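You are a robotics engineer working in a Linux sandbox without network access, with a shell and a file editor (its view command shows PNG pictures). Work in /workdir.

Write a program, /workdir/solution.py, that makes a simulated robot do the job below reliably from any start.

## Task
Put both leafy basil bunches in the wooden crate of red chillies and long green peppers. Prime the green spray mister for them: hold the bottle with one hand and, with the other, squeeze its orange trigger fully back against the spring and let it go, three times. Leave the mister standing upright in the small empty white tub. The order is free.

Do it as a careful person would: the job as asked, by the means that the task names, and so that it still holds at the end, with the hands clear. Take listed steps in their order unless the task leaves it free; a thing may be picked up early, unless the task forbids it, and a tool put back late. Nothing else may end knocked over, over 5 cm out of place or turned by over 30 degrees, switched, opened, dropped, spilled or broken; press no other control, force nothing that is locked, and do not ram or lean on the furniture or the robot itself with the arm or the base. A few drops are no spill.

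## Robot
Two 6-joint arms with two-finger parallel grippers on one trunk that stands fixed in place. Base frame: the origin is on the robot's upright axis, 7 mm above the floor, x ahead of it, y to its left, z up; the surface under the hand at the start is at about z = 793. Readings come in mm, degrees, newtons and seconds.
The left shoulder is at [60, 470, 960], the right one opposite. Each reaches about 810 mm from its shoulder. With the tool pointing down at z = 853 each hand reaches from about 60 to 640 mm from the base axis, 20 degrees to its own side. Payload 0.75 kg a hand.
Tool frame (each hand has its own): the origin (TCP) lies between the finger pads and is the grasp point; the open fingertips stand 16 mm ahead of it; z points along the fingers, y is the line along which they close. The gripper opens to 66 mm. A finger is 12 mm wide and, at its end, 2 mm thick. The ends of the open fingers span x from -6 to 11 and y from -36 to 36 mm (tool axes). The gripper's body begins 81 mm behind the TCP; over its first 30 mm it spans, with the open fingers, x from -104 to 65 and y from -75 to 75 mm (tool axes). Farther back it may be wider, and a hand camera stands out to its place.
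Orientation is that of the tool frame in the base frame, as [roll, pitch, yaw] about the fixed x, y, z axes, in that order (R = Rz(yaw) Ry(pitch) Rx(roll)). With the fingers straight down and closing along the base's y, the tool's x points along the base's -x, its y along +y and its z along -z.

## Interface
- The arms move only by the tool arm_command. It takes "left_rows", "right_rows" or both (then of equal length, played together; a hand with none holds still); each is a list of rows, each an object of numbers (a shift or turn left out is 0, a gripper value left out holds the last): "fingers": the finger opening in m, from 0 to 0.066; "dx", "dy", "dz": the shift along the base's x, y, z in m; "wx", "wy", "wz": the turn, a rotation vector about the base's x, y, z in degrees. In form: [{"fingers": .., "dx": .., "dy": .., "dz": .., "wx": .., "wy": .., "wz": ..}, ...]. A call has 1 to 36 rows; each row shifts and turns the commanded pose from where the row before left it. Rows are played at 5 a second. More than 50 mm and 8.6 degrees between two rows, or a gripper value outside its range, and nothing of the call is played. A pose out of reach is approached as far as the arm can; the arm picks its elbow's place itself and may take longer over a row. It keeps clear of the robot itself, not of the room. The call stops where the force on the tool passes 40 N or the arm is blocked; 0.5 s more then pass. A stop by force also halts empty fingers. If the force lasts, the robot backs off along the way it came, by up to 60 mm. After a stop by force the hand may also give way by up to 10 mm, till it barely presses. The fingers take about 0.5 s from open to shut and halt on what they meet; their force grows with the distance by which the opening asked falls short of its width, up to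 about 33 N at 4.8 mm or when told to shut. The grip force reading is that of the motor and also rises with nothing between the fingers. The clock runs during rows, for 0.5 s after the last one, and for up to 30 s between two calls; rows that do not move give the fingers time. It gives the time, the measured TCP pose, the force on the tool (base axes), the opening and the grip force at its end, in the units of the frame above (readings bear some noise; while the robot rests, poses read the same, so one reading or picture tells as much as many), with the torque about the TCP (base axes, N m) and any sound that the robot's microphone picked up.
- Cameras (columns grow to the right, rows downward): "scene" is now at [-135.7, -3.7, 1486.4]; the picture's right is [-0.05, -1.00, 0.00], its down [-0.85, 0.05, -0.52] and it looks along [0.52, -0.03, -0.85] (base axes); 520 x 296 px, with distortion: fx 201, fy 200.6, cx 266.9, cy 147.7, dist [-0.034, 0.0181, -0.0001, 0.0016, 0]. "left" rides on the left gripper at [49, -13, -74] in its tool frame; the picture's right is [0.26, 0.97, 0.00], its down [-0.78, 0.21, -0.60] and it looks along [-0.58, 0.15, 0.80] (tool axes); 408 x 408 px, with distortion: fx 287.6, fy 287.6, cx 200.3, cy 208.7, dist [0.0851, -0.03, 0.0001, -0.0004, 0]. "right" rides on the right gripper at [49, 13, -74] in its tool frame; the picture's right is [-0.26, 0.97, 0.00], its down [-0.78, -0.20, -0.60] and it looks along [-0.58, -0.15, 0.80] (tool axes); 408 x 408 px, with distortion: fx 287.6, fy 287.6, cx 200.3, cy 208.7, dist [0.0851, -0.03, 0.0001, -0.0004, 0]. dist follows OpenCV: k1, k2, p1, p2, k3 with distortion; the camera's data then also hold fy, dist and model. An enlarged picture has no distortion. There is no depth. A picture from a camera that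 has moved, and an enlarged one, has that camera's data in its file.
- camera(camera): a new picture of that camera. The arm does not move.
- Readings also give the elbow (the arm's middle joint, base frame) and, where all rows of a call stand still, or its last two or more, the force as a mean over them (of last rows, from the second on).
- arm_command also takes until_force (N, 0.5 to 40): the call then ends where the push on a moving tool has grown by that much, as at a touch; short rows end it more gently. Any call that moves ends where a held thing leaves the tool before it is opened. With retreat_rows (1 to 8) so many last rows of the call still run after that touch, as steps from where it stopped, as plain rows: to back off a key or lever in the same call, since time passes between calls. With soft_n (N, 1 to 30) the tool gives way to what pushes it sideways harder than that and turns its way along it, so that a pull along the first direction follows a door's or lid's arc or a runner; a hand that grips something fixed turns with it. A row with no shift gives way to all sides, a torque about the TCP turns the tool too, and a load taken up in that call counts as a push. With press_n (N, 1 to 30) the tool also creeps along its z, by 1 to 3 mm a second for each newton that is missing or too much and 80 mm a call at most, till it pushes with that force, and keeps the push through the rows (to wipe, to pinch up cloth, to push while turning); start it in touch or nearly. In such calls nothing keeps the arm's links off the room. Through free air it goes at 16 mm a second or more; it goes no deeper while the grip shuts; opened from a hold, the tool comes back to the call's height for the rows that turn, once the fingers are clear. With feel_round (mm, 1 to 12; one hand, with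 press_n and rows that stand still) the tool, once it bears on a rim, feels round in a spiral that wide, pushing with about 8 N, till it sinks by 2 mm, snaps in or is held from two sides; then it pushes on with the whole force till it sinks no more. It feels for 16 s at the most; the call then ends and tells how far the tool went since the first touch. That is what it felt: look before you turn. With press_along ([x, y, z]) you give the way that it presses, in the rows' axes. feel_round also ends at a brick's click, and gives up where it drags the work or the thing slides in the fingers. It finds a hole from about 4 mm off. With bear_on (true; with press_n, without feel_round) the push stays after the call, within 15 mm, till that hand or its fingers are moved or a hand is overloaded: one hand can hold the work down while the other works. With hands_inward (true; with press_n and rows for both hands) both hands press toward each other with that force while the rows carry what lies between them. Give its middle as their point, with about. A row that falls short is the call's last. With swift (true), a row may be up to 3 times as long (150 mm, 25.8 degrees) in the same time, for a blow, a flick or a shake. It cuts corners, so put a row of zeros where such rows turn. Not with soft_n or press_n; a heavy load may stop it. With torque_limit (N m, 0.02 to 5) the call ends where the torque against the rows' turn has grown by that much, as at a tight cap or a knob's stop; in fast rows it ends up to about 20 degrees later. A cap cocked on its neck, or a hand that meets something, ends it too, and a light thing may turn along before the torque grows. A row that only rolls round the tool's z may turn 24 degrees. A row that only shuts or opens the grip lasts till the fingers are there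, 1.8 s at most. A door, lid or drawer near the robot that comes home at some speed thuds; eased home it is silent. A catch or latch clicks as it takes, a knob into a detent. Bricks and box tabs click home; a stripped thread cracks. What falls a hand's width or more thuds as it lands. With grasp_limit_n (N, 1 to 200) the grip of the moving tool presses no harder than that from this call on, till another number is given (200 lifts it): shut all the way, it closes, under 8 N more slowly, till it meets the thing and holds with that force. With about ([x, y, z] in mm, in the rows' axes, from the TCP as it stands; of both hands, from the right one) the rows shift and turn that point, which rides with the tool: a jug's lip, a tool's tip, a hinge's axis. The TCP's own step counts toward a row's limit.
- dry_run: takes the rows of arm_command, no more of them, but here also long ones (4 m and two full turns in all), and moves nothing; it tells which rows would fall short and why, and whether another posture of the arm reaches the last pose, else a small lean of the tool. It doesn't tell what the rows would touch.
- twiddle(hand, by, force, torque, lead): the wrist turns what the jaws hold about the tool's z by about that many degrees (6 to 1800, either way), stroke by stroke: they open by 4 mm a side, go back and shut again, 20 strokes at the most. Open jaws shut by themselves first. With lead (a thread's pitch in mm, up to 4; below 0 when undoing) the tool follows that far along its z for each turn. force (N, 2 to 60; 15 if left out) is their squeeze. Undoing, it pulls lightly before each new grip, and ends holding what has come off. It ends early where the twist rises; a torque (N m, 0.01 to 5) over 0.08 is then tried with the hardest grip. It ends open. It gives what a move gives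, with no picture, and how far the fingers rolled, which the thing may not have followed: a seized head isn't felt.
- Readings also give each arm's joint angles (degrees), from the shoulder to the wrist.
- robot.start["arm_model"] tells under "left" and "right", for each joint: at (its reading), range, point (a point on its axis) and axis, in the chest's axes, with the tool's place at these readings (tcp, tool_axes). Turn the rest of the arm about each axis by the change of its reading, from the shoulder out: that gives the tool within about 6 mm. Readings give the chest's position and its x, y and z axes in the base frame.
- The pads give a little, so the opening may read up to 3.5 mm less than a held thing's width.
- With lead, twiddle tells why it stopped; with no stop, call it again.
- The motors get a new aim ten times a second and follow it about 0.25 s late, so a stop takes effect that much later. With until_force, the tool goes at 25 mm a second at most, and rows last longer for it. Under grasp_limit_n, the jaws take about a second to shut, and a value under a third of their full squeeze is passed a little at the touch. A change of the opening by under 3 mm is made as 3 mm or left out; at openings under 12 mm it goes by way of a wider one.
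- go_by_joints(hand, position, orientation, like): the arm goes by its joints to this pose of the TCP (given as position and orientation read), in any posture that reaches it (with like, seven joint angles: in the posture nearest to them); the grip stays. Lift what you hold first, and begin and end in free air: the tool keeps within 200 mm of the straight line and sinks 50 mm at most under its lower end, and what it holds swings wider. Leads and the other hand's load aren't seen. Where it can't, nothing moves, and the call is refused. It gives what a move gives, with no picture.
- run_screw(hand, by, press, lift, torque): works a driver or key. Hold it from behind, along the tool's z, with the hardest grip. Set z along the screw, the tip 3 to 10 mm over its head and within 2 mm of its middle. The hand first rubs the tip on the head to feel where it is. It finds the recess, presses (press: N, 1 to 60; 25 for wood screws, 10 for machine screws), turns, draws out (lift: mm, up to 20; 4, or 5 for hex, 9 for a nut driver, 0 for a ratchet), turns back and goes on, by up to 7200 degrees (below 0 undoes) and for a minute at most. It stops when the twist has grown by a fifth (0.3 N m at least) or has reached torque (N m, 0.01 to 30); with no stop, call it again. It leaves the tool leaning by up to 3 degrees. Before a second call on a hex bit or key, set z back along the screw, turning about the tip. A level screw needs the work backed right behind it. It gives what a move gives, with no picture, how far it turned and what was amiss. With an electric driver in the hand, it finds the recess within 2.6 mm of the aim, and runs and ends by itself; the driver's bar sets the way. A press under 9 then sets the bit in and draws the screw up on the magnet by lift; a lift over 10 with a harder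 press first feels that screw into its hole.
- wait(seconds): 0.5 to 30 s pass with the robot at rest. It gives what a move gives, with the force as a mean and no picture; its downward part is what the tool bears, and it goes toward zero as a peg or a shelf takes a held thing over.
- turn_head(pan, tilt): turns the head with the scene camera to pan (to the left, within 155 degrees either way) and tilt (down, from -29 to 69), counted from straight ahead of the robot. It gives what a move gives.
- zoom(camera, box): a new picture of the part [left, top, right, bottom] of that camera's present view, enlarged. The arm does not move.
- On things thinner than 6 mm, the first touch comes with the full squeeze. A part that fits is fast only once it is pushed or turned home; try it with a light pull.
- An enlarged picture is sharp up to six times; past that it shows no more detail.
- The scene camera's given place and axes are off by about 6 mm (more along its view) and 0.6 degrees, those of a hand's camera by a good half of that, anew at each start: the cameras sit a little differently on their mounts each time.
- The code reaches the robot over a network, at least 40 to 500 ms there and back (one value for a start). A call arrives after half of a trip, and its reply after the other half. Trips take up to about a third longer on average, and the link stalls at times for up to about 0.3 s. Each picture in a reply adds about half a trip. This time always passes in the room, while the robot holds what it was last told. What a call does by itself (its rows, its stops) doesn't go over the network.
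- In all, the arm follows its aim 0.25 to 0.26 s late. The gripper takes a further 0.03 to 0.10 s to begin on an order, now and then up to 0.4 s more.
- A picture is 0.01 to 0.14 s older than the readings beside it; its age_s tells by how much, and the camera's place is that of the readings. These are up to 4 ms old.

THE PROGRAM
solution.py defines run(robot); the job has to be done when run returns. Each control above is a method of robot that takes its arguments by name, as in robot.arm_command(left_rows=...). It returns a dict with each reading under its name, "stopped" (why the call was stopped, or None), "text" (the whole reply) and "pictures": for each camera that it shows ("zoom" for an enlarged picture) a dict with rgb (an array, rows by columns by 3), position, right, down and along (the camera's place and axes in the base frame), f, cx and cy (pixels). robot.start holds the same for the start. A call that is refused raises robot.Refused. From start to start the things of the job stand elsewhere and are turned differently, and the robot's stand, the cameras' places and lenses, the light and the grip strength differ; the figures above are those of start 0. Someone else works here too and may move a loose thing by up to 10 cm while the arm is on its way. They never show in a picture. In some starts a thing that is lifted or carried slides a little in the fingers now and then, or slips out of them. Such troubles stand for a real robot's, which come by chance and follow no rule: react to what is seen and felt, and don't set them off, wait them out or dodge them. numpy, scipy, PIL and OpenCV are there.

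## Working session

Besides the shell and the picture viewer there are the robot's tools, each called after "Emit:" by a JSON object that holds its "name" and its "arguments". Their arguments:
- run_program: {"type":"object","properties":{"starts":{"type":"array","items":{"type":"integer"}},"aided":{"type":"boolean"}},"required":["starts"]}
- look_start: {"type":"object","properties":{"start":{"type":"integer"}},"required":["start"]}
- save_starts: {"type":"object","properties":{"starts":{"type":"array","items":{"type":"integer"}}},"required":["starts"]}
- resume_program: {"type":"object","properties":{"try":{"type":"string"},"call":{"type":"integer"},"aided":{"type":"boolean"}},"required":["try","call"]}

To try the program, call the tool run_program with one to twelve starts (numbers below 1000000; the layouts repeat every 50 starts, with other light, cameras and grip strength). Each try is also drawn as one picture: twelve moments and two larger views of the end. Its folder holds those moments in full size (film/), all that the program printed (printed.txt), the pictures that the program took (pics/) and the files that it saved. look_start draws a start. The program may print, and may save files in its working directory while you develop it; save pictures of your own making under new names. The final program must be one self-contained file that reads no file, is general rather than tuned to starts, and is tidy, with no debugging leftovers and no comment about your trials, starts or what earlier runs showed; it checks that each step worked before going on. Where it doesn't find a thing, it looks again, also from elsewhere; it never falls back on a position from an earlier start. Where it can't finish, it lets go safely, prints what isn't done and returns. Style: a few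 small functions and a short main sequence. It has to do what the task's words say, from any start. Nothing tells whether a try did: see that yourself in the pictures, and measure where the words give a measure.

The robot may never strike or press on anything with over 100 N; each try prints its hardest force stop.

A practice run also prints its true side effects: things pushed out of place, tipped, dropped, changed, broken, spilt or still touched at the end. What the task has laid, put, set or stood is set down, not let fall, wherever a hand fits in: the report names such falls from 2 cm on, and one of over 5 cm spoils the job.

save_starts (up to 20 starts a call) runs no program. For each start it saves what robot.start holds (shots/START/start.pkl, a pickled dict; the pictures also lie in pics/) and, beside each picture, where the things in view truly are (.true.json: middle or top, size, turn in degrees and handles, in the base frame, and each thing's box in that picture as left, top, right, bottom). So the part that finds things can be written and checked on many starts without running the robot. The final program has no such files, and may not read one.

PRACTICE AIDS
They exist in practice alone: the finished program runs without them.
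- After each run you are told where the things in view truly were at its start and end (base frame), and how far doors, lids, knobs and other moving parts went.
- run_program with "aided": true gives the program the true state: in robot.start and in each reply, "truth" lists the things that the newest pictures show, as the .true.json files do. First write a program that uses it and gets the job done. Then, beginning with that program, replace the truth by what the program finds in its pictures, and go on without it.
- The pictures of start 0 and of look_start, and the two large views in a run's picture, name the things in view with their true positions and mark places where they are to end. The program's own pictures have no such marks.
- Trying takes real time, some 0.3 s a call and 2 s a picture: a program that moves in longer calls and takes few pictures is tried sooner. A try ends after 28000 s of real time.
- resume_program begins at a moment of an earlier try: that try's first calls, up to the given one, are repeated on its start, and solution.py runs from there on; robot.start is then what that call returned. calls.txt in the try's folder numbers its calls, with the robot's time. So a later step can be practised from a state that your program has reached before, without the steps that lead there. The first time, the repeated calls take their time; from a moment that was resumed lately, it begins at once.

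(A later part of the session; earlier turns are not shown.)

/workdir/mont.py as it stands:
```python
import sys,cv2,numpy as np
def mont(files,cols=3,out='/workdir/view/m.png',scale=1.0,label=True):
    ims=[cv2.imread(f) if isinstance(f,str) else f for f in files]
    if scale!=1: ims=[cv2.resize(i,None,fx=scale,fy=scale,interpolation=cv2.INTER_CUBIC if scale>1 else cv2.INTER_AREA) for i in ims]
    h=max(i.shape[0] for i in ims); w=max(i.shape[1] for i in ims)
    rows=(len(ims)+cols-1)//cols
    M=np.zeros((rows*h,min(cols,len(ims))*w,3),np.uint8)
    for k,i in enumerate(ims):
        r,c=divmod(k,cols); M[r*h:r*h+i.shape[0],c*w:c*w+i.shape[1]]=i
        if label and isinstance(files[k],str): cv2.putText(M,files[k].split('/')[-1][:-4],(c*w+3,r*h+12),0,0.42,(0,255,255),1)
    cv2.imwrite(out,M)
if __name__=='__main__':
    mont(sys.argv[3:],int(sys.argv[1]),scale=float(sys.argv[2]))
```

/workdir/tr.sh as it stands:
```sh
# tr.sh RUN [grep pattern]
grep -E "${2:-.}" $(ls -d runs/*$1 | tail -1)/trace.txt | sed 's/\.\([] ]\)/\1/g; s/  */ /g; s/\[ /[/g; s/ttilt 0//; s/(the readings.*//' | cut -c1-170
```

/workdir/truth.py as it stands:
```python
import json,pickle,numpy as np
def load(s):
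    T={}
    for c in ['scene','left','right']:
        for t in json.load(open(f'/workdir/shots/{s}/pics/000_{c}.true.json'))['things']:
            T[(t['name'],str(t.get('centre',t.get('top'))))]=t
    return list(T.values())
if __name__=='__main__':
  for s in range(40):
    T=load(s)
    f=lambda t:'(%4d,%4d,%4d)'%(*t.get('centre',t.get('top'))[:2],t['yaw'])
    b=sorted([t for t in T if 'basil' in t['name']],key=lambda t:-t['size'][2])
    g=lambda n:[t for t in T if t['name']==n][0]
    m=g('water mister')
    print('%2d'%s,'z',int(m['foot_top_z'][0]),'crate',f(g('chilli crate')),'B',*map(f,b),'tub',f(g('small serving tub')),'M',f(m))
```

```bash
cd /workdir && sh tr.sh 037_start15 | tail -60 | cut -c1-220
```

```text
[251 568s] held water [325 -114 1084] [61 -4 51] tilt 2 foot 891.0 w 23.7
[252 571s] held water [320 -115 1002] [59 -8 51] tilt 2 foot 810.0 w 23.7
[252 571s] PRINT Looking again: the mister is not where it was
[253 572s] open right [329 -117 1016]
[260 584s] fit crate scene v47 0.33 [458 404 805] yaw -4 tilt 1 moved [1 1 -0] ERR [7 20 -2] -0  
[260 584s] fit mister scene v47 0.58 [321 -119 805] yaw 97 tilt 0 moved [-11 -10 0] ERR [-1 1 -2] -1  
[260 584s] fit mister scene v47 0.58 [321 -119 805] yaw 98 tilt 0 moved [4 -3 1] ERR [-1 1 -2] -0  
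[260 584s] fit tub scene v47 0.47 [509 -28 806] yaw 168 tilt 1 moved [-1 -0 1] ERR [4 0 -1] -1  
[260 584s] fit tomato scene v47 0.62 [506 156 805] yaw -15 tilt 0 moved [-0 -0 0] 
[260 584s] basil v47
[261 584s] count_packed [5508 5805] 2 level 805
[261 584s] stand_in_tub
[261 584s] plan_carry lean 60 q [31 8 96 63 63 -90] [56 38 53 -51 51 64] [415 -73 890] [509 -28 890] 12
[264 596s] fit mister right v49 0.56 [327 -116 805] yaw 97 tilt 1 moved [6 3 0] ERR [5 4 -2] -1  ([-0.9, -0.9, -1.5], 0.41)
[266 598s] fit mister right v50 0.52 [328 -120 805] yaw 97 tilt 1 moved [1 -4 0] ERR [5 -0 -2] -1  ([-1.1, -1.0, -1.8], 0.41)
[271 607s] held water [314 -120 998] [60 -10 53] tilt 0 foot 807.0 w 23.7
[271 607s] shut right w 23.7 [324 -124 1009] lean 59 q [32 14 105 70 56 -107] 
[272 610s] held water [319 -118 1077] [60 -6 52] tilt 0 foot 885.0 w 23.7
[273 611s] held water [318 -119 1084] [61 -6 52] tilt 0 foot 892.0 w 23.7
[274 619s] held water [417 -49 1097] [77 -16 56] tilt 3 foot 888.0 w 23.7
[275 623s] held water [482 -2 1095] [78 -22 64] tilt 2 foot 881.0 w 23.7
[276 623s] fit mister scene v51 0.33 [492 -13 887] yaw 17 tilt 3 moved [-4 6 4] ERR [-4 3 5] 1 ttilt 2 
[276 623s] fit tub scene v51 0.46 [508 -29 807] yaw 168 tilt 1 moved [-2 -2 2] ERR [3 -1 0] -1  
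[277 626s] held water [491 -12 1097] [79 -22 64] tilt 1 foot 884.0 w 23.7
[278 626s] fit mister scene v52 0.28 [510 -31 887] yaw 8 tilt 1 moved [-2 4 3] ERR [1 -2 3] -3 ttilt 1 
[279 635s] held water [422 -51 1092] [78 -15 57] tilt 2 foot 882.0 w 23.7
[280 643s] held water [381 -79 1089] [69 -7 54] tilt 2 foot 886.0 w 23.7
[281 651s] held water [310 -122 1000] [60 -9 52] tilt 2 foot 807.0 w 23.7
[281 651s] PRINT Looking again: the mister is not where it was
[282 652s] open right [320 -124 1013]
[289 664s] fit crate scene v53 0.33 [458 404 805] yaw -4 tilt 1 moved [0 -0 -0] ERR [7 20 -2] -0  
[289 664s] fit mister scene v53 0.58 [313 -128 805] yaw 99 tilt 0 moved [-8 -9 0] ERR [1 0 -2] -2  
[289 664s] fit mister scene v53 0.58 [313 -128 805] yaw 100 tilt 0 moved [3 -4 0] ERR [1 0 -2] -1  
[289 664s] fit tub scene v53 0.47 [509 -29 806] yaw 169 tilt 1 moved [0 -1 1] ERR [4 -1 -1] -0  
[289 664s] fit tomato scene v53 0.62 [506 156 805] yaw -14 tilt 0 moved [0 0 0] 
[289 664s] basil v53
[290 664s] count_packed [5508 5787] 2 level 805
[290 664s] stand_in_tub
[290 664s] plan_carry lean 60 q [30 7 97 63 66 -92] [58 45 42 -54 64 70] [411 -78 890] [509 -29 890] 1
[293 676s] fit mister right v55 0.58 [316 -124 805] yaw 99 tilt 1 moved [3 3 0] ERR [4 3 -2] -2  ([-0.5, -0.7, -1.8], 0.41)
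[295 679s] fit mister right v56 0.52 [318 -130 806] yaw 99 tilt 2 moved [2 -6 1] ERR [6 -2 -1] -2  ([-1.5, -1.0, -0.1], 0.4)
[299 686s] held water [305 -130 999] [59 -10 55] tilt 0 foot 807.0 w 23.7
[299 686s] shut right w 23.7 [314 -134 1010] lean 59 q [31 12 107 69 58 -108] 
[300 689s] held water [309 -127 1078] [60 -6 54] tilt 0 foot 886.0 w 23.7
[301 690s] held water [309 -130 1084] [60 -5 54] tilt 0 foot 891.0 w 23.7
[302 698s] held water [403 -57 1094] [78 -17 59] tilt 2 foot 884.0 w 23.7
[303 703s] held water [486 0 1092] [78 -22 67] tilt 1 foot 876.0 w 23.7
[304 703s] fit mister scene v57 0.30 [500 -15 880] yaw 5 tilt 2 moved [2 5 1] ERR [-2 1 4] 0 ttilt 1 
[304 703s] fit tub scene v57 0.44 [508 -29 807] yaw 168 tilt 0 moved [-2 -0 2] ERR [3 -1 0] -1  
[305 706s] held water [488 -10 1095] [79 -22 69] tilt 1 foot 880.0 w 23.7
[306 707s] held water [487 -11 1091] [79 -22 69] tilt 1 foot 876.0 w 23.7
[307 707s] fit mister scene v58 0.25 [504 -33 879] yaw 1 tilt 2 moved [-0 3 2] ERR [-0 -3 4] -0 ttilt 1 
[308 716s] held water [418 -56 1097] [79 -20 60] tilt 1 foot 886.0 w 23.7
[309 724s] held water [385 -80 1094] [73 -9 58] tilt 1 foot 889.0 w 23.7
[310 732s] held water [307 -133 1086] [60 -5 54] tilt 2 foot 891.0 w 23.7
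[311 735s] held water [303 -134 1002] [59 -9 55] tilt 2 foot 809.0 w 23.7
[311 735s] PRINT Looking again: the mister is not where it was
[312 736s] open right [312 -135 1015]
[318 748s] PRINT Not done: the mister upright in the tub
[318 748s] END cpu 76
```

```bash
cd /workdir && python3 show.py 037_start15 51 52 57 58 && grep -h "fit mister scene" runs/0{25,37}_*/trace.txt | awk '{print $7}' | sort -n | awk '{a[NR]=$1} END{for(i=1;i<=30;i++) printf a[i]" "; print NR}'
```

```text
-0.00 -0.00 -0.00 -0.00 -0.00 -0.00 0.00 0.00 0.00 0.00 0.00 0.00 0.01 0.01 0.01 0.01 0.01 0.01 0.01 0.01 0.01 0.01 0.01 0.01 0.02 0.02 0.02 0.02 0.02 0.02 343
```

View /workdir/view/m.png

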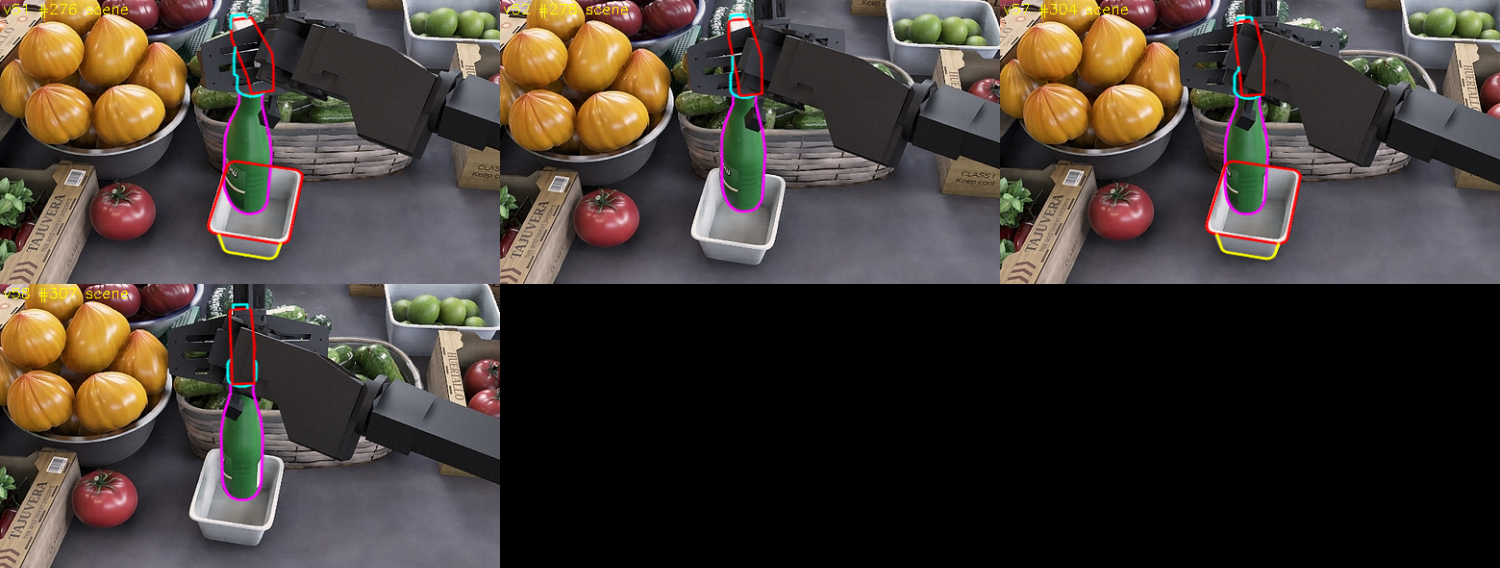

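```bash
cd /workdir && sh tr.sh 037_start22 | grep -v "fit \(crate\|tomato\)" | cut -c1-200 | awk '/stand_in_tub/{f=1} f' | head -40; cat runs/037_start22/printed.txt | tail -20
```

```text
[175 361s] stand_in_tub
[175 361s] plan_carry lean 15 q [54 19 64 9 86 143] [29 32 44 13 97 120] [372 -145 891] [454 -193 891] 92
[178 369s] fit mister right v31 0.53 [294 -92 803] yaw 89 tilt 0 moved [3 4 -3] ERR [-2 1 0] -1  ([2.2, -0.4, -2.0], 0.32)
[181 374s] fit mister right v32 0.71 [294 -92 803] yaw 90 tilt 0 moved [0 0 -1] ERR [-2 1 -0] -0  ([2.5, -0.0, -3.2], 0.31)
[185 381s] held water [295 -88 1011] [-22 -1 93] tilt 0 foot 803.0 w 23.8
[185 381s] shut right w 23.8 [294 -95 1008] lean 15 q [54 19 80 9 68 142] 
[186 385s] held water [295 -88 1096] [-255 -29 208] tilt 95 foot 788.0 w 0.0
[186 385s] !! [] stopped in row 13 (right hand): the held thing left the tool; the commanded pose is now the measured one
[186 385s] PRINT Looking again: stopped in row 13 (right hand): the held thing left the tool; the commanded pose is now the measured one
[187 387s] open right [294 -95 1093]
[190 394s] fit mister scene v33 0.01 [293 -101 806] yaw 92 tilt 0 moved [2 -5 0] ERR [18 176 19] -67 ttilt 95 
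[190 394s] fit mister scene v33 0.15 [289 -212 806] yaw -108 tilt 0 moved [3 0 0] ERR [13 66 19] 93 ttilt 95 
[193 399s] fit mister scene v35 0.02 [299 -89 806] yaw 92 tilt 0 moved [8 8 0] ERR [24 189 19] -67 ttilt 95 
[193 399s] fit mister scene v35 0.16 [465 97 806] yaw 180 tilt 0 moved [3 -3 -0] ERR [189 374 19] 21 ttilt 95 
[196 404s] fit mister scene v37 0.02 [289 -97 806] yaw 91 tilt 0 moved [-2 -1 -0] ERR [13 180 19] -68 ttilt 95 
[196 404s] fit mister scene v37 0.14 [302 -202 806] yaw 139 tilt 0 moved [1 -6 0] ERR [27 76 19] -20 ttilt 95 
[201 418s] fit mister right v38 0.01 [297 -96 806] yaw 92 tilt 0 moved [6 1 0] ERR [22 182 19] -67 ttilt 95 ([2.7, -0.4, -2.6], 0.32)
[201 418s] fit mister right v38 0.17 [271 -253 806] yaw -80 tilt 0 moved [2 -1 -0] ERR [-4 24 19] 121 ttilt 95 ([2.7, -0.4, -2.6], 0.32)
[206 431s] fit mister left v39 0.00 [291 -97 806] yaw 91 tilt 0 moved [-0 0 0] ERR [15 181 19] -68 ttilt 95 ([2.7, 1.3, -5.1], 0.26)
[206 431s] fit mister left v39 0.15 [463 247 806] yaw -100 tilt 0 moved [185 -5 0] ERR [187 524 19] 101 ttilt 95 ([2.7, 1.3, -5.1], 0.26)
[206 431s] PRINT Looking again: the crate, the tub or the mister is not to be seen
[209 435s] fit mister scene v41 0.15 [289 -212 806] yaw -107 tilt 0 moved [-173 -312 0] ERR [14 66 19] 94 ttilt 95 
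[212 440s] fit mister scene v43 0.15 [464 96 806] yaw 2 tilt 0 moved [3 -4 -0] ERR [189 373 19] -157 ttilt 95 
[215 445s] fit mister scene v45 0.14 [302 -202 806] yaw 140 tilt 0 moved [0 -6 0] ERR [27 76 19] -19 ttilt 95 
[220 459s] fit mister right v46 0.17 [272 -254 806] yaw -81 tilt 0 moved [-6 -2 -0] ERR [-3 23 19] 120 ttilt 95 ([2.5, 0.9, -3.0], 0.32)
[225 471s] fit mister left v47 0.13 [283 245 806] yaw 92 tilt 0 moved [6 -7 -0] ERR [8 522 19] -67 ttilt 95 ([2.4, 1.0, -6.2], 0.29)
[225 471s] PRINT Looking again: the crate, the tub or the mister is not to be seen
[228 475s] fit mister scene v49 0.15 [289 -212 806] yaw -106 tilt 0 moved [-172 -312 0] ERR [14 66 19] 95 ttilt 95 
[231 480s] fit mister scene v51 0.16 [464 96 806] yaw -178 tilt 0 moved [3 -4 0] ERR [189 374 19] 23 ttilt 95 
[234 485s] fit mister scene v53 0.15 [303 -202 806] yaw 142 tilt 0 moved [2 -6 -0] ERR [28 76 19] -17 ttilt 95 
[239 498s] fit mister right v54 0.18 [271 -254 806] yaw -81 tilt 0 moved [2 -2 -0] ERR [-4 24 19] 120 ttilt 95 ([2.4, -0.0, -2.3], 0.31)
[244 511s] fit mister left v55 0.16 [461 247 807] yaw -98 tilt 0 moved [183 -5 0] ERR [185 525 20] 103 ttilt 95 ([2.2, 1.6, -5.6], 0.27)
[244 511s] PRINT Looking again: the crate, the tub or the mister is not to be seen
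[247 515s] fit mister scene v57 0.15 [289 -212 806] yaw -107 tilt 0 moved [-172 -312 0] ERR [14 66 19] 94 ttilt 95 
[250 520s] fit mister scene v59 0.16 [464 96 806] yaw -177 tilt 0 moved [3 -4 0] ERR [189 374 19] 24 ttilt 95 
[253 525s] fit mister scene v61 0.16 [303 -202 806] yaw 140 tilt 0 moved [2 -6 -0] ERR [28 75 19] -19 ttilt 95 
[258 538s] fit mister right v62 0.18 [272 -255 806] yaw -83 tilt 0 moved [-6 -3 -0] ERR [-4 22 19] 118 ttilt 95 ([2.7, 0.8, -3.8], 0.32)
[263 551s] fit mister left v63 0.15 [462 246 806] yaw -99 tilt 0 moved [184 -6 0] ERR [187 524 19] 102 ttilt 95 ([2.9, 1.2, -6.1], 0.28)
[263 551s] PRINT Looking again: the crate, the tub or the mister is not to be seen
[263 551s] PRINT Not done: the mister upright in the tub
Looking again: the right arm does not reach
Looking again: stopped in row 13 (right hand): the held thing left the tool; the commanded pose is now the measured one
Looking again: the crate, the tub or the mister is not to be seen
Looking again: the crate, the tub or the mister is not to be seen
Looking again: the crate, the tub or the mister is not to be seen
Looking again: the crate, the tub or the mister is not to be seen
Not done: the mister upright in the tub
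```

View /workdir/runs/037_start22/film.png

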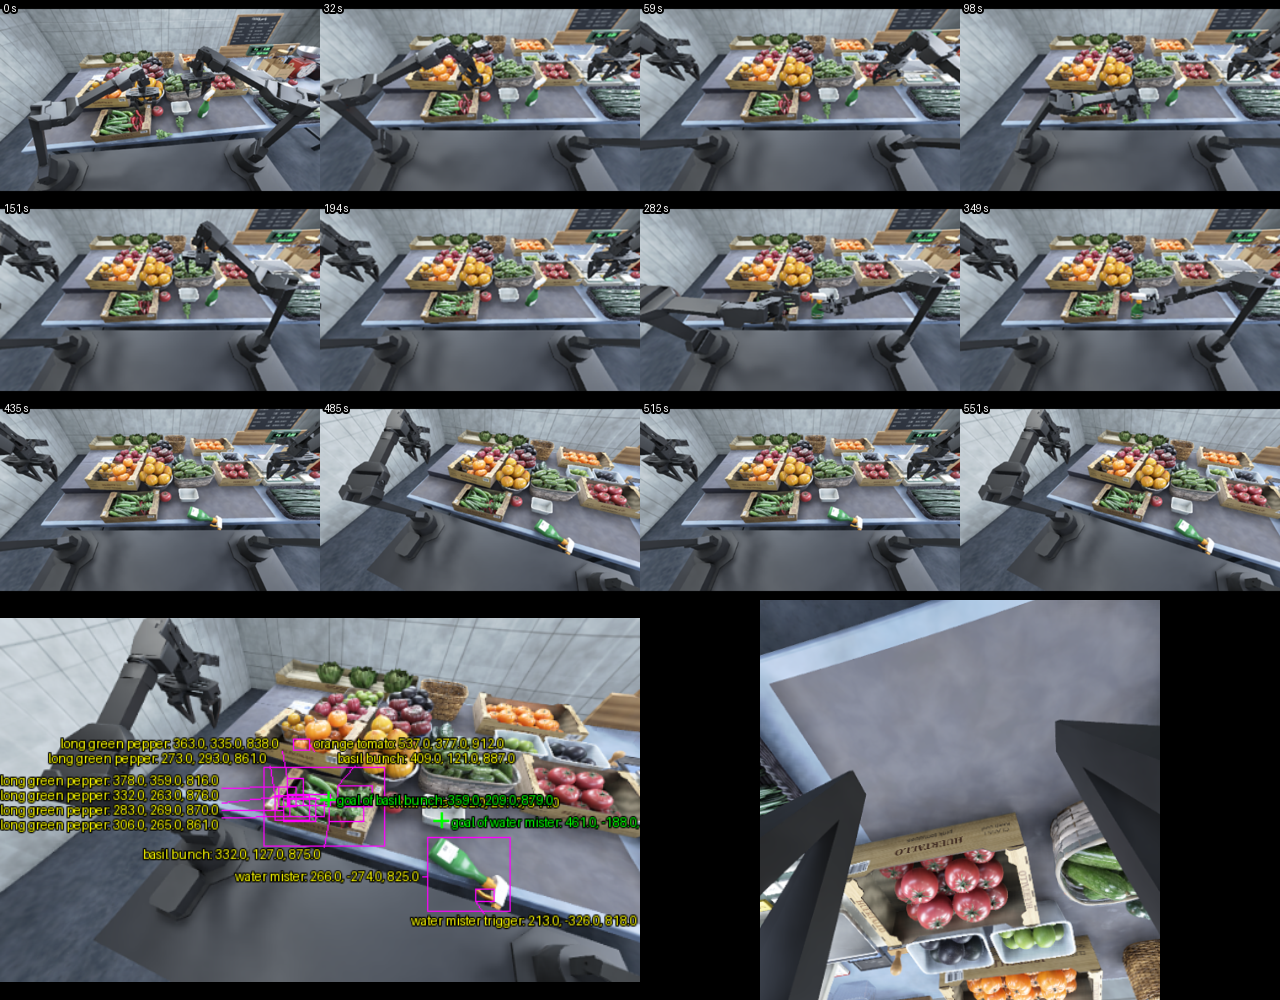

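```bash
cd /workdir && for d in runs/0*; do [ -f $d/trace.txt ] && grep -H "!!.*left the tool" $d/trace.txt | cut -c1-110; done; ls -d runs/*/trace.txt | wc -l; ls -d runs/*/trace.txt | sed 's/.*start//; s/\/.*//' | sort -n | uniq -c | awk '{printf $2":"$1" "}'; echo; grep -h PRINT runs/037_*/trace.txt | sed 's/.*PRINT//' | sort | uniq -c
```

```text
runs/013_start1/trace.txt:[90 191s]    !! [] stopped in row 15 (left hand): the held thing left the tool; the 
runs/013_start1/trace.txt:[113 232s]    !! [] stopped in row 4 (left hand): the held thing left the tool; the 
runs/013_start1/trace.txt:[133 269s]    !! [] stopped in row 4 (left hand): the held thing left the tool; the 
runs/013_start19/trace.txt:[861 1638s]    !! [] stopped in row 8 (left hand): the held thing left the tool; th
runs/013_start19/trace.txt:[891 1688s]    !! [] stopped in row 5 (left hand): the held thing left the tool; th
runs/013_start23/trace.txt:[67 143s]    !! [] stopped in row 6 (right hand): the held thing left the tool; the
runs/013_start23/trace.txt:[88 181s]    !! [] stopped in row 6 (right hand): the held thing left the tool; the
runs/013_start23/trace.txt:[111 224s]    !! [] stopped in row 6 (right hand): the held thing left the tool; th
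runs/013_start24/trace.txt:[77 165s]    !! [] stopped in row 14 (left hand): the held thing left the tool; the
runs/013_start24/trace.txt:[149 292s]    !! [] stopped in row 6 (left hand): the held thing left the tool; the
runs/013_start9/trace.txt:[85 178s]    !! [] stopped in row 4 (left hand): the held thing left the tool; the c
runs/019_start1/trace.txt:[75 173s]    !! [] stopped in row 11 (right hand): the held thing left the tool; the
runs/019_start19/trace.txt:[92 197s]    !! [] stopped in row 7 (left hand): the held thing left the tool; the 
runs/019_start20/trace.txt:[111 226s]    !! [] stopped in row 8 (left hand): the held thing left the tool; the
runs/019_start23/trace.txt:[46 103s]    !! [] stopped in row 8 (left hand): the held thing left the tool; the 
runs/019_start33/trace.txt:[193 446s]    !! [] stopped in row 7 (right hand): the held thing left the tool; th
runs/025_start10/trace.txt:[72 138s]    !! [] stopped in row 9 (left hand): the held thing left the tool; the 
runs/025_start10/trace.txt:[100 183s]    !! [] stopped in row 6 (left hand): the held thing left the tool; the
runs/037_start18/trace.txt:[43 93s]    !! [] stopped in row 5 (left hand): the held thing left the tool; the c
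runs/037_start22/trace.txt:[186 385s]    !! [] stopped in row 13 (right hand): the held thing left the tool; t
57
0:1 1:4 2:1 3:2 4:1 5:1 6:1 7:1 8:2 9:2 10:3 11:3 12:2 13:1 14:3 15:1 16:1 17:1 18:1 19:2 20:1 21:1 22:1 23:4 24:2 25:1 26:3 27:1 28:1 29:1 30:1 31:1 33:1 34:1 35:1 36:1 39:1 
      9  Done.
      1  Looking again: stopped in row 13 (right hand): the held thing left the tool; the commanded pose is now the measured one
      1  Looking again: stopped in row 5 (left hand): the held thing left the tool; the commanded pose is now the measured one
      5  Looking again: the basil is not where it was
      4  Looking again: the crate, the tub or the mister is not to be seen
      5  Looking again: the mister cannot be carried there
      5  Looking again: the mister is not where it was
      3  Looking again: the right arm does not reach
      2  Not done: the mister upright in the tub
      1  Not done: three squeezes of the trigger, the mister upright in the tub
```

```bash
cd /workdir && for s in 22 26 28; do sh tr.sh 037_start$s | grep -B5 "does not reach" | cut -c1-200; echo; done; sh tr.sh 037_start31 | tail -12
```

```text
[75 168s] shut right w 51.9 [320 -168 826] lean 0 q [49 33 96 0 51 -133] 
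[76 172s] held basil [325 -158 931] [0 8 -3] tilt 5 foot 900.0 w 51.6
[77 178s] held basil [325 130 932] [8 -4 -1] tilt 31 foot 875.0 w 51.6
[78 180s] held basil [329 130 886] [7 -3 4] tilt 18 foot 842.0 w 51.0
[79 181s] open right [329 121 873]
[79 181s] PRINT Looking again: the right arm does not reach

[45 88s] shut right w 51.5 [290 -142 817] lean 0 q [55 35 96 0 50 -104] 
[46 91s] held basil [289 -143 918] [-4 3 -14] tilt 1 foot 896.0 w 51.5
[47 96s] held basil [400 46 920] [7 1 -13] tilt 21 foot 880.0 w 49.2
[48 97s] held basil [401 46 880] [6 1 -13] tilt 19 foot 842.0 w 49.2
[49 99s] open right [411 42 878]
[49 99s] PRINT Looking again: the right arm does not reach

[72 147s] shut right w 53.3 [390 -64 822] lean 0 q [51 54 59 0 67 42] 
[73 149s] held basil [393 -60 898] [-5 -4 -6] tilt 1 foot 875.0 w 52.9
[74 151s] held basil [394 18 909] [-6 -5 -6] tilt 8 foot 878.0 w 52.9
[75 154s] held basil [394 28 827] [-6 -4 -6] tilt 5 foot 800.0 w 52.9
[76 156s] open right [392 24 825]
[76 156s] PRINT Looking again: the right arm does not reach

[106 232s] bring_mister
[106 232s] PRINT Looking again: the mister cannot be carried there
[107 232s] fit crate scene v29 0.35 [359 319 797] yaw 10 tilt 0 moved [-0 0 0] ERR [-3 13 3] -0  
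[107 232s] fit mister scene v29 0.58 [413 -272 797] yaw 79 tilt 0 moved [-0 -0 0] ERR [-5 0 3] -0  
[107 232s] fit tub scene v29 0.48 [454 -117 797] yaw 4 tilt 1 moved [-0 0 1] ERR [-4 -0 3] -0  
[107 232s] fit tomato scene v29 0.65 [461 95 797] yaw 1 tilt 0 moved [0 -0 0] 
[107 232s] basil v29
[108 232s] count_packed [3555 4725] 2 level 797
[108 232s] bring_mister
[108 232s] PRINT Looking again: the mister cannot be carried there
[108 232s] PRINT Not done: three squeezes of the trigger, the mister upright in the tub
[108 232s] END cpu 30
```

```bash
cd /workdir && for r in 019_start1 019_start19 019_start20 019_start23 019_start33 025_start10 037_start18; do echo == $r; sh tr.sh $r | grep -B4 -m2 '!!.*left the tool' | cut -c1-130; done; for r in runs/037_*; do grep -B3 "basil is not where" $r/trace.txt | sed "s#^#$r #" | sed 's/  */ /g' | cut -c10-190; done
```

```text
== 019_start1
[72 159s] held basil [381 -80 901] [5 -6 0] tilt 5 foot 866.0 w 54.7
[73 167s] held basil [388 -11 912] [5 4 3] tilt 12 foot 870.0 w 54.7
[74 169s] held basil [388 -3 913] [7 4 4] tilt 11 foot 871.0 w 54.7
[75 173s] held basil [389 -6 831] [6 2 -3] tilt 0 foot 805.0 w 50.4
[75 173s] !! [] stopped in row 11 (right hand): the held thing left the tool; the commanded pose is now the measured one
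== 019_start19
[89 188s] held basil [312 -55 909] [-15 12 -7] tilt 3 foot 885.0 w 54.1
[90 193s] held basil [332 132 926] [-20 3 -6] tilt 2 foot 901.0 w 54.1
[91 194s] held basil [326 138 914] [-20 3 -6] tilt 1 foot 892.0 w 54.1
[92 197s] held basil [324 137 871] [-26 1 -15] tilt 19 foot 839.0 w 50.2
[92 197s] !! [] stopped in row 7 (left hand): the held thing left the tool; the commanded pose is now the measured one
== 019_start20
[108 217s] held basil [304 -83 915] [2 12 -4] tilt 2 foot 891.0 w 54.5
[109 218s] held basil [303 -84 919] [2 12 -4] tilt 2 foot 895.0 w 54.5
[110 223s] held basil [293 177 930] [2 -1 -2] tilt 17 foot 886.0 w 54.5
[111 226s] held basil [297 175 879] [-15 -3 -0] tilt 21 foot 830.0 w 45.4
[111 226s] !! [] stopped in row 8 (left hand): the held thing left the tool; the commanded pose is now the measured one
== 019_start23
[44 97s] held basil [421 43 820] [-16 4 -4] tilt 0 foot 790.0 w 52.6
[44 97s] shut left w 52.6 [413 42 819] lean 15 q [-56 65 40 15 79 -65]
[45 100s] held basil [419 44 918] [-17 5 17] tilt 13 foot 857.0 w 50.0
[46 103s] held basil [475 139 922] [63 -10 88] tilt 0 foot 790.0 w 29.8
[46 103s] !! [] stopped in row 8 (left hand): the held thing left the tool; the commanded pose is now the measured one
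== 019_start33
[185 430s] fit mister right v36 0.65 [322 -74 809] yaw 93 tilt 1 moved [0 -0 0] ERR [-2 3 2] 0  ([0.2, 1.0, 2.0], 0.31)
[192 443s] held water [326 -83 1021] [-41 0 94] tilt 0 foot 807.0 w 23.8
[192 443s] shut right w 23.8 [322 -80 1016] lean 31 q [47 19 83 25 58 124]
[193 446s] held water [326 -81 1071] [-70 1 134] tilt 0 foot 807.0 w 0.0
[193 446s] !! [] stopped in row 7 (right hand): the held thing left the tool; the commanded pose is now the measured one
== 025_start10
[65 129s] basil v16 | [379 -90 794] 62 ERR [-15 -2] -6 112
[71 136s] held basil [385 -81 819] [-1 1 -5] tilt 0 foot 794.0 w 56.8
[71 136s] shut left w 56.8 [386 -81 819] lean 25 q [-54 68 36 -20 58 -108] 
[72 138s] held basil [383 -79 891] [-30 11 60] tilt 0 foot 794.0 w 36.0
[72 138s] !! [] stopped in row 9 (left hand): the held thing left the tool; the commanded pose is now the measured one
--
[97 175s] held basil [382 -82 905] [2 1 -2] tilt 1 foot 877.0 w 57.5
[98 176s] held basil [383 -83 915] [2 1 -2] tilt 0 foot 887.0 w 57.5
[99 180s] held basil [408 261 918] [3 3 -6] tilt 22 foot 876.0 w 57.5
[100 183s] held basil [414 263 890] [-12 -13 32] tilt 25 foot 804.0 w 30.9
[100 183s] !! [] stopped in row 6 (left hand): the held thing left the tool; the commanded pose is now the measured one
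== 037_start18
[37 83s] basil v12 | [330 11 805] -1 ERR [-17 -4] -5 113
[42 90s] held basil [351 10 827] [5 -4 -17] tilt 0 foot 807.0 w 47.2
[42 90s] shut left w 47.2 [351 3 826] lean 8 q [-61 61 45 8 76 -62] 
[43 93s] held basil [351 9 870] [10 -2 26] tilt 0 foot 807.0 w 27.1
[43 93s] !! [] stopped in row 5 (left hand): the held thing left the tool; the commanded pose is now the measured one
start1 [32 77s] move_basil
start1 [35 93s] basil v11 | [373. 9. 806.] -7 ERR [-18. -5.] -4 113 | [358. -73. 806.] -50 ERR [-29. 1.] -47 112
start1 [37 95s] basil v12 | [372. 48. 806.] -16 ERR [-18. -6.] -8 113 | [360. -64. 806.] -28 ERR [-28. 11.] -25 112
start1 [37 95s] PRINT Looking again: the basil is not where it was
start14 [32 66s] move_basil
start14 [35 80s] basil v11 | [353. 7. 810.] -9 ERR [-21. -4.] -4 113 | [333. -77. 810.] -60 ERR [-34. 0.] -55 112
start14 [37 82s] basil v12 | [356. 38. 810.] -13 ERR [-19. -3.] -6 113 | [332. -67. 810.] -33 ERR [-36. 10.] -28 112
start14 [37 82s] PRINT Looking again: the basil is not where it was
start25 [57 119s] move_basil
start25 [60 126s] basil v15 | [321. 20. 805.] -5 ERR [-16. 4.] -8 112
start25 [62 128s] basil v16 | [335. -21. 805.] 6 ERR [-23. 14.] 3 112
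start25 [62 128s] PRINT Looking again: the basil is not where it was
start30 [32 70s] move_basil
start30 [35 84s] basil v11 | [345. 17. 806.] -10 ERR [-17. -2.] -5 113
start30 [38 87s] basil v12 | [374. 15. 806.] -2 ERR [-18. 1.] 4 113
start30 [38 87s] PRINT Looking again: the basil is not where it was
start31 [32 76s] move_basil
start31 [35 94s] basil v11 | [318. 49. 797.] 10 ERR [-23. -2.] 3 113 | [299. -20. 797.] -154 ERR [-34. 1.] -70 112
start31 [37 96s] basil v12 | [289. 78. 797.] 6 ERR [-29. -4.] -3 113 | [293. -21. 797.] -138 ERR [-34. -5.] -54 112
start31 [37 96s] PRINT Looking again: the basil is not where it was
```

```bash
cd /workdir && cat tp.py ed.py && python3 truth.py | head -42 | cut -c1-200; nproc
```

```text
"""offline: plan_basil on truth layouts"""
import json,glob,pickle,types,sys
from core import *
np.set_printoptions(precision=0,suppress=True,linewidth=200)
def things(s):
    out={}
    for f in glob.glob(f'shots/{s}/pics/*.true.json'):
        for k,v in json.load(open(f)).items():
            if isinstance(v,list):
                for t in v:
                    if isinstance(t,dict): out[t['name'],tuple(t.get('centre') or t.get('top'))]=t
    return list(out.values())
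def table_of(s):
    T=things(s); g=lambda n:[t for t in T if t['name']==n]
    robot=types.SimpleNamespace(start=pickle.load(open(f'shots/{s}/start.pkl','rb')))
    t=Table(robot); c=g('chilli crate')[0]; t.level=z=c['foot_top_z'][0]
    t.crate=standing(*c['centre'][:2],z,c['yaw']+93); m=g('water mister')[0]; t.mister=standing(*m['centre'][:2],z,m['yaw']+180).shifted(-10)
    u=g('small serving tub')[0]; t.tub=standing(*(u.get('top') or u['centre'])[:2],z,u['yaw']); t.tomato=t.crate.shifted(69,-226)
    t.loose=[standing(*b['centre'][:2],z,b['yaw']).shifted(-20) for b in g('basil bunch')]; t.covers=[np.zeros(2)]
    return t
if __name__=='__main__':
  for s in range(40):
    t=table_of(s); o=[]
    for k in range(5):
        if not t.loose: break
        for b in sorted(t.loose,key=t.crate.distance):
            if p:=plan_basil(t,b): break
        else: o.append('NONE'); break
        arm,g=p; t.loose=[x for x in t.loose if x is not b]
        o.append('%s L%.0f/%.0f a%.0f b%.0f'%(arm.side[0],180-g.tilt,np.degrees(np.arcsin(abs(g.axes[2,1]))),wrap(g.yaw-b.yaw,180),arm.angles(g)[2]))
        if P:=crate_places(t,arm):
            _,pe,up=(t.crate.axes@turn('x',10)).T; st=b.axes[:,0]@g.axes
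            pl=max(P,key=lambda pose: np.sign(pe@pose.axes@st)+up@pose.axes@g.axes[2]); n=t.crate.inverse()@pl@g.inverse()@b
            t.covers.append(np.array([4000,0])); o[-1]+=' in(%d) y%.0f up%.0f roll%.0f b%.0f'%(len(P),n.yaw,np.degrees(np.arcsin(n.axes[2,0])),np.degrees(np.arcsin(n.axes[2,1])),arm.angles(pl)[2])
        else:
            pl=min(handover_places(t,b),key=lambda pose: abs(arm.angles(pose)[5])); n=pl@g.inverse()@b; t.loose.append(standing(*n.at[:2],t.level,n.yaw)); o[-1]+=' over %.0f'%n.yaw
    print(s,' | '.join(o))
class Ed:
    def __init__(s,f='core.py'): s.f=f; s.t=open(f).read()
    def rep(s,a,b):
        assert s.t.count(a)==1,(s.t.count(a),a); s.t=s.t.replace(a,b)
    def span(s,a,b,new):
        assert s.t.count(a)==1,(s.t.count(a),a); i=s.t.index(a); j=s.t.index(b,i) if b else len(s.t); s.t=s.t[:i]+new+s.t[j:]
    def save(s): open(s.f,'w').write(s.t)
 0 z 793 crate ( 377, 231, -92) B ( 318, -17,  -2) ( 293,-118, -89) tub ( 455,-172, -92) M ( 400,-306, -42)
 1 z 805 crate ( 459, 258, -93) B ( 391,  13,  -3) ( 387, -76,  -3) tub ( 540,-250, 174) M ( 372,-163, -21)
 2 z 808 crate ( 396, 316, -92) B ( 333,  70,  -3) ( 295, -30,-154) tub ( 467, -88, -93) M ( 339,-161, -68)
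 3 z 793 crate ( 372, 254, -85) B ( 340,   2,   5) ( 348, -87,   5) tub ( 507,-192,   8) M ( 374,-199, 110)
 4 z 810 crate ( 366, 248, -89) B ( 319,  -3,   1) ( 283,-108, -81) tub ( 463,-151, -89) M ( 405,-295, 158)
 5 z 793 crate ( 408, 322, -85) B ( 378,  69,   5) ( 386, -20,   5) tub ( 532, -68, -85) M ( 458,-258,-146)
 6 z 807 crate ( 367, 152, -92) B ( 305, -95,  -2) ( 310,-225,-169) tub ( 440,-252, -92) M ( 327,-395, -94)
 7 z 791 crate ( 387, 182, -93) B ( 322, -65,  -3) ( 310,-237,  43) tub ( 441,-237,  85) M ( 368,-382, 140)
 8 z 808 crate ( 365, 366, -87) B ( 325, 114,   3) ( 346, -20,  -2) tub ( 445,-145,  31) M ( 293,-184, 103)
 9 z 807 crate ( 408, 328, -93) B ( 343,  81,  -3) ( 306, -38, 172) tub ( 505,-112,  86) M ( 342,-230,-143)
10 z 794 crate ( 464, 322, -97) B ( 383,  81,  -7) ( 383, -76,  68) tub ( 506, -85, -97) M ( 403,-199, -14)
11 z 799 crate ( 400, 337, -84) B ( 373,  84,   6) ( 382,  -5,   6) tub ( 528, -53, -84) M ( 425,-134, -68)
12 z 791 crate ( 439, 360, -95) B ( 366, 116,  -5) ( 344, -75, 112) tub ( 495, -58,-102) M ( 357,-218,-151)
13 z 803 crate ( 414, 301, -93) B ( 347,  56,  -3) ( 346, -81, 157) tub ( 480,-103, -93) M ( 442,-252,  92)
14 z 810 crate ( 449, 253, -95) B ( 375,   9,  -5) ( 367, -80,  -5) tub ( 502,-154, -95) M ( 506,-288, 160)
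15 z 807 crate ( 451, 384, -97) B ( 343, 135,  -6) ( 324,  13,  96) tub ( 505, -28, -11) M ( 404,-137, -19)
16 z 805 crate ( 394, 208, -94) B ( 325, -37,  -4) ( 342,-183,-138) tub ( 468,-321,  84) M ( 307,-305, -31)
17 z 791 crate ( 356, 164, -89) B ( 307, -86,   1) ( 272,-193,  54) tub ( 450,-235, -89) M ( 331,-392,-116)
18 z 807 crate ( 380, 268, -86) B ( 346,  16,   4) ( 362,-116,  16) tub ( 506,-133,  94) M ( 451,-286, -79)
19 z 791 crate ( 359, 230, -90) B ( 308, -20,   0) ( 288,-178,  16) tub ( 450,-170, -90) M ( 264,-301,  65)
20 z 803 crate ( 335, 230, -88) B ( 255, -37,  90) ( 288,-169,-141) tub ( 441,-230,-109) M ( 286,-349, -71)
21 z 807 crate ( 473, 248, -97) B ( 393,   7,  -7) ( 350,-171, -12) tub ( 522,-182, -20) M ( 521,-299, 171)
22 z 803 crate ( 367, 211, -89) B ( 263, -49, -87) ( 323,-164,-174) tub ( 461,-188, -89) M ( 415,-355, 124)
23 z 790 crate ( 469, 300, -86) B ( 435,  48,   4) ( 432,-119, 110) tub ( 588, -78,   2) M ( 474,-242, 146)
24 z 800 crate ( 488, 338, -96) B ( 380,  94, 165) ( 365, -64,  -6) tub ( 529, -88,  99) M ( 506,-223,  15)
25 z 804 crate ( 373, 358, -87) B ( 332, 107,   3) ( 337,  17,   3) tub ( 509, -53, -94) M ( 327,-179,  25)
26 z 795 crate ( 377, 122, -93) B ( 282,-138, 175) ( 305,-213,  -3) tub ( 442,-283, -93) M ( 420,-404, 166)
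27 z 803 crate ( 338, 148, -89) B ( 289,-102,   1) ( 291,-203, -92) tub ( 433,-251, -89) M ( 347,-430,  -8)
28 z 800 crate ( 412, 308, -84) B ( 364,  42, 101) ( 398, -65,  14) tub ( 539, -82, -84) M ( 460,-242, -97)
29 z 798 crate ( 366, 191, -86) B ( 295, -75,-172) ( 338,-150,   4) tub ( 476,-248,   8) M ( 358,-401, -85)
30 z 807 crate ( 438, 260, -95) B ( 362,  17,  -5) ( 345, -98,  77) tub ( 489,-147, -95) M ( 385,-268, 172)
31 z 794 crate ( 362, 306, -83) B ( 340,  53,   7) ( 302, -54, -84) tub ( 458,-117,   4) M ( 420,-262,-101)
32 z 793 crate ( 392, 219, -91) B ( 333, -28,  -2) ( 320,-166, 176) tub ( 470,-183, -92) M ( 448,-324,  57)
33 z 807 crate ( 405, 292, -94) B ( 336,  47,  -4) ( 304, -24, 177) tub ( 485,-185,  93) M ( 284,-192, 163)
34 z 804 crate ( 334, 215, -89) B ( 287, -35,   1) ( 289,-124,   1) tub ( 446,-226, -86) M ( 313,-359, 139)
35 z 805 crate ( 365, 361, -86) B ( 328, 109,   4) ( 314, -16, 118) tub ( 478, -33, -86) M ( 313,-192,  27)
36 z 809 crate ( 380, 315, -84) B ( 353,  62,   6) ( 374, -65,  14) tub ( 509, -74, -84) M ( 532,-221, 177)
37 z 795 crate ( 434, 287, -96) B ( 356,  45,  -6) ( 308, -92, 174) tub ( 480,-120, -96) M ( 392,-252,  15)
38 z 808 crate ( 453, 356, -94) B ( 384, 111,  -4) ( 350,   8,   2) tub ( 493,-123,-178) M ( 404,-249,  10)
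39 z 795 crate ( 362, 188, -90) B ( 282, -89,  42) ( 290,-251, 112) tub ( 430,-259, -85) M ( 287,-397,  96)
2
```

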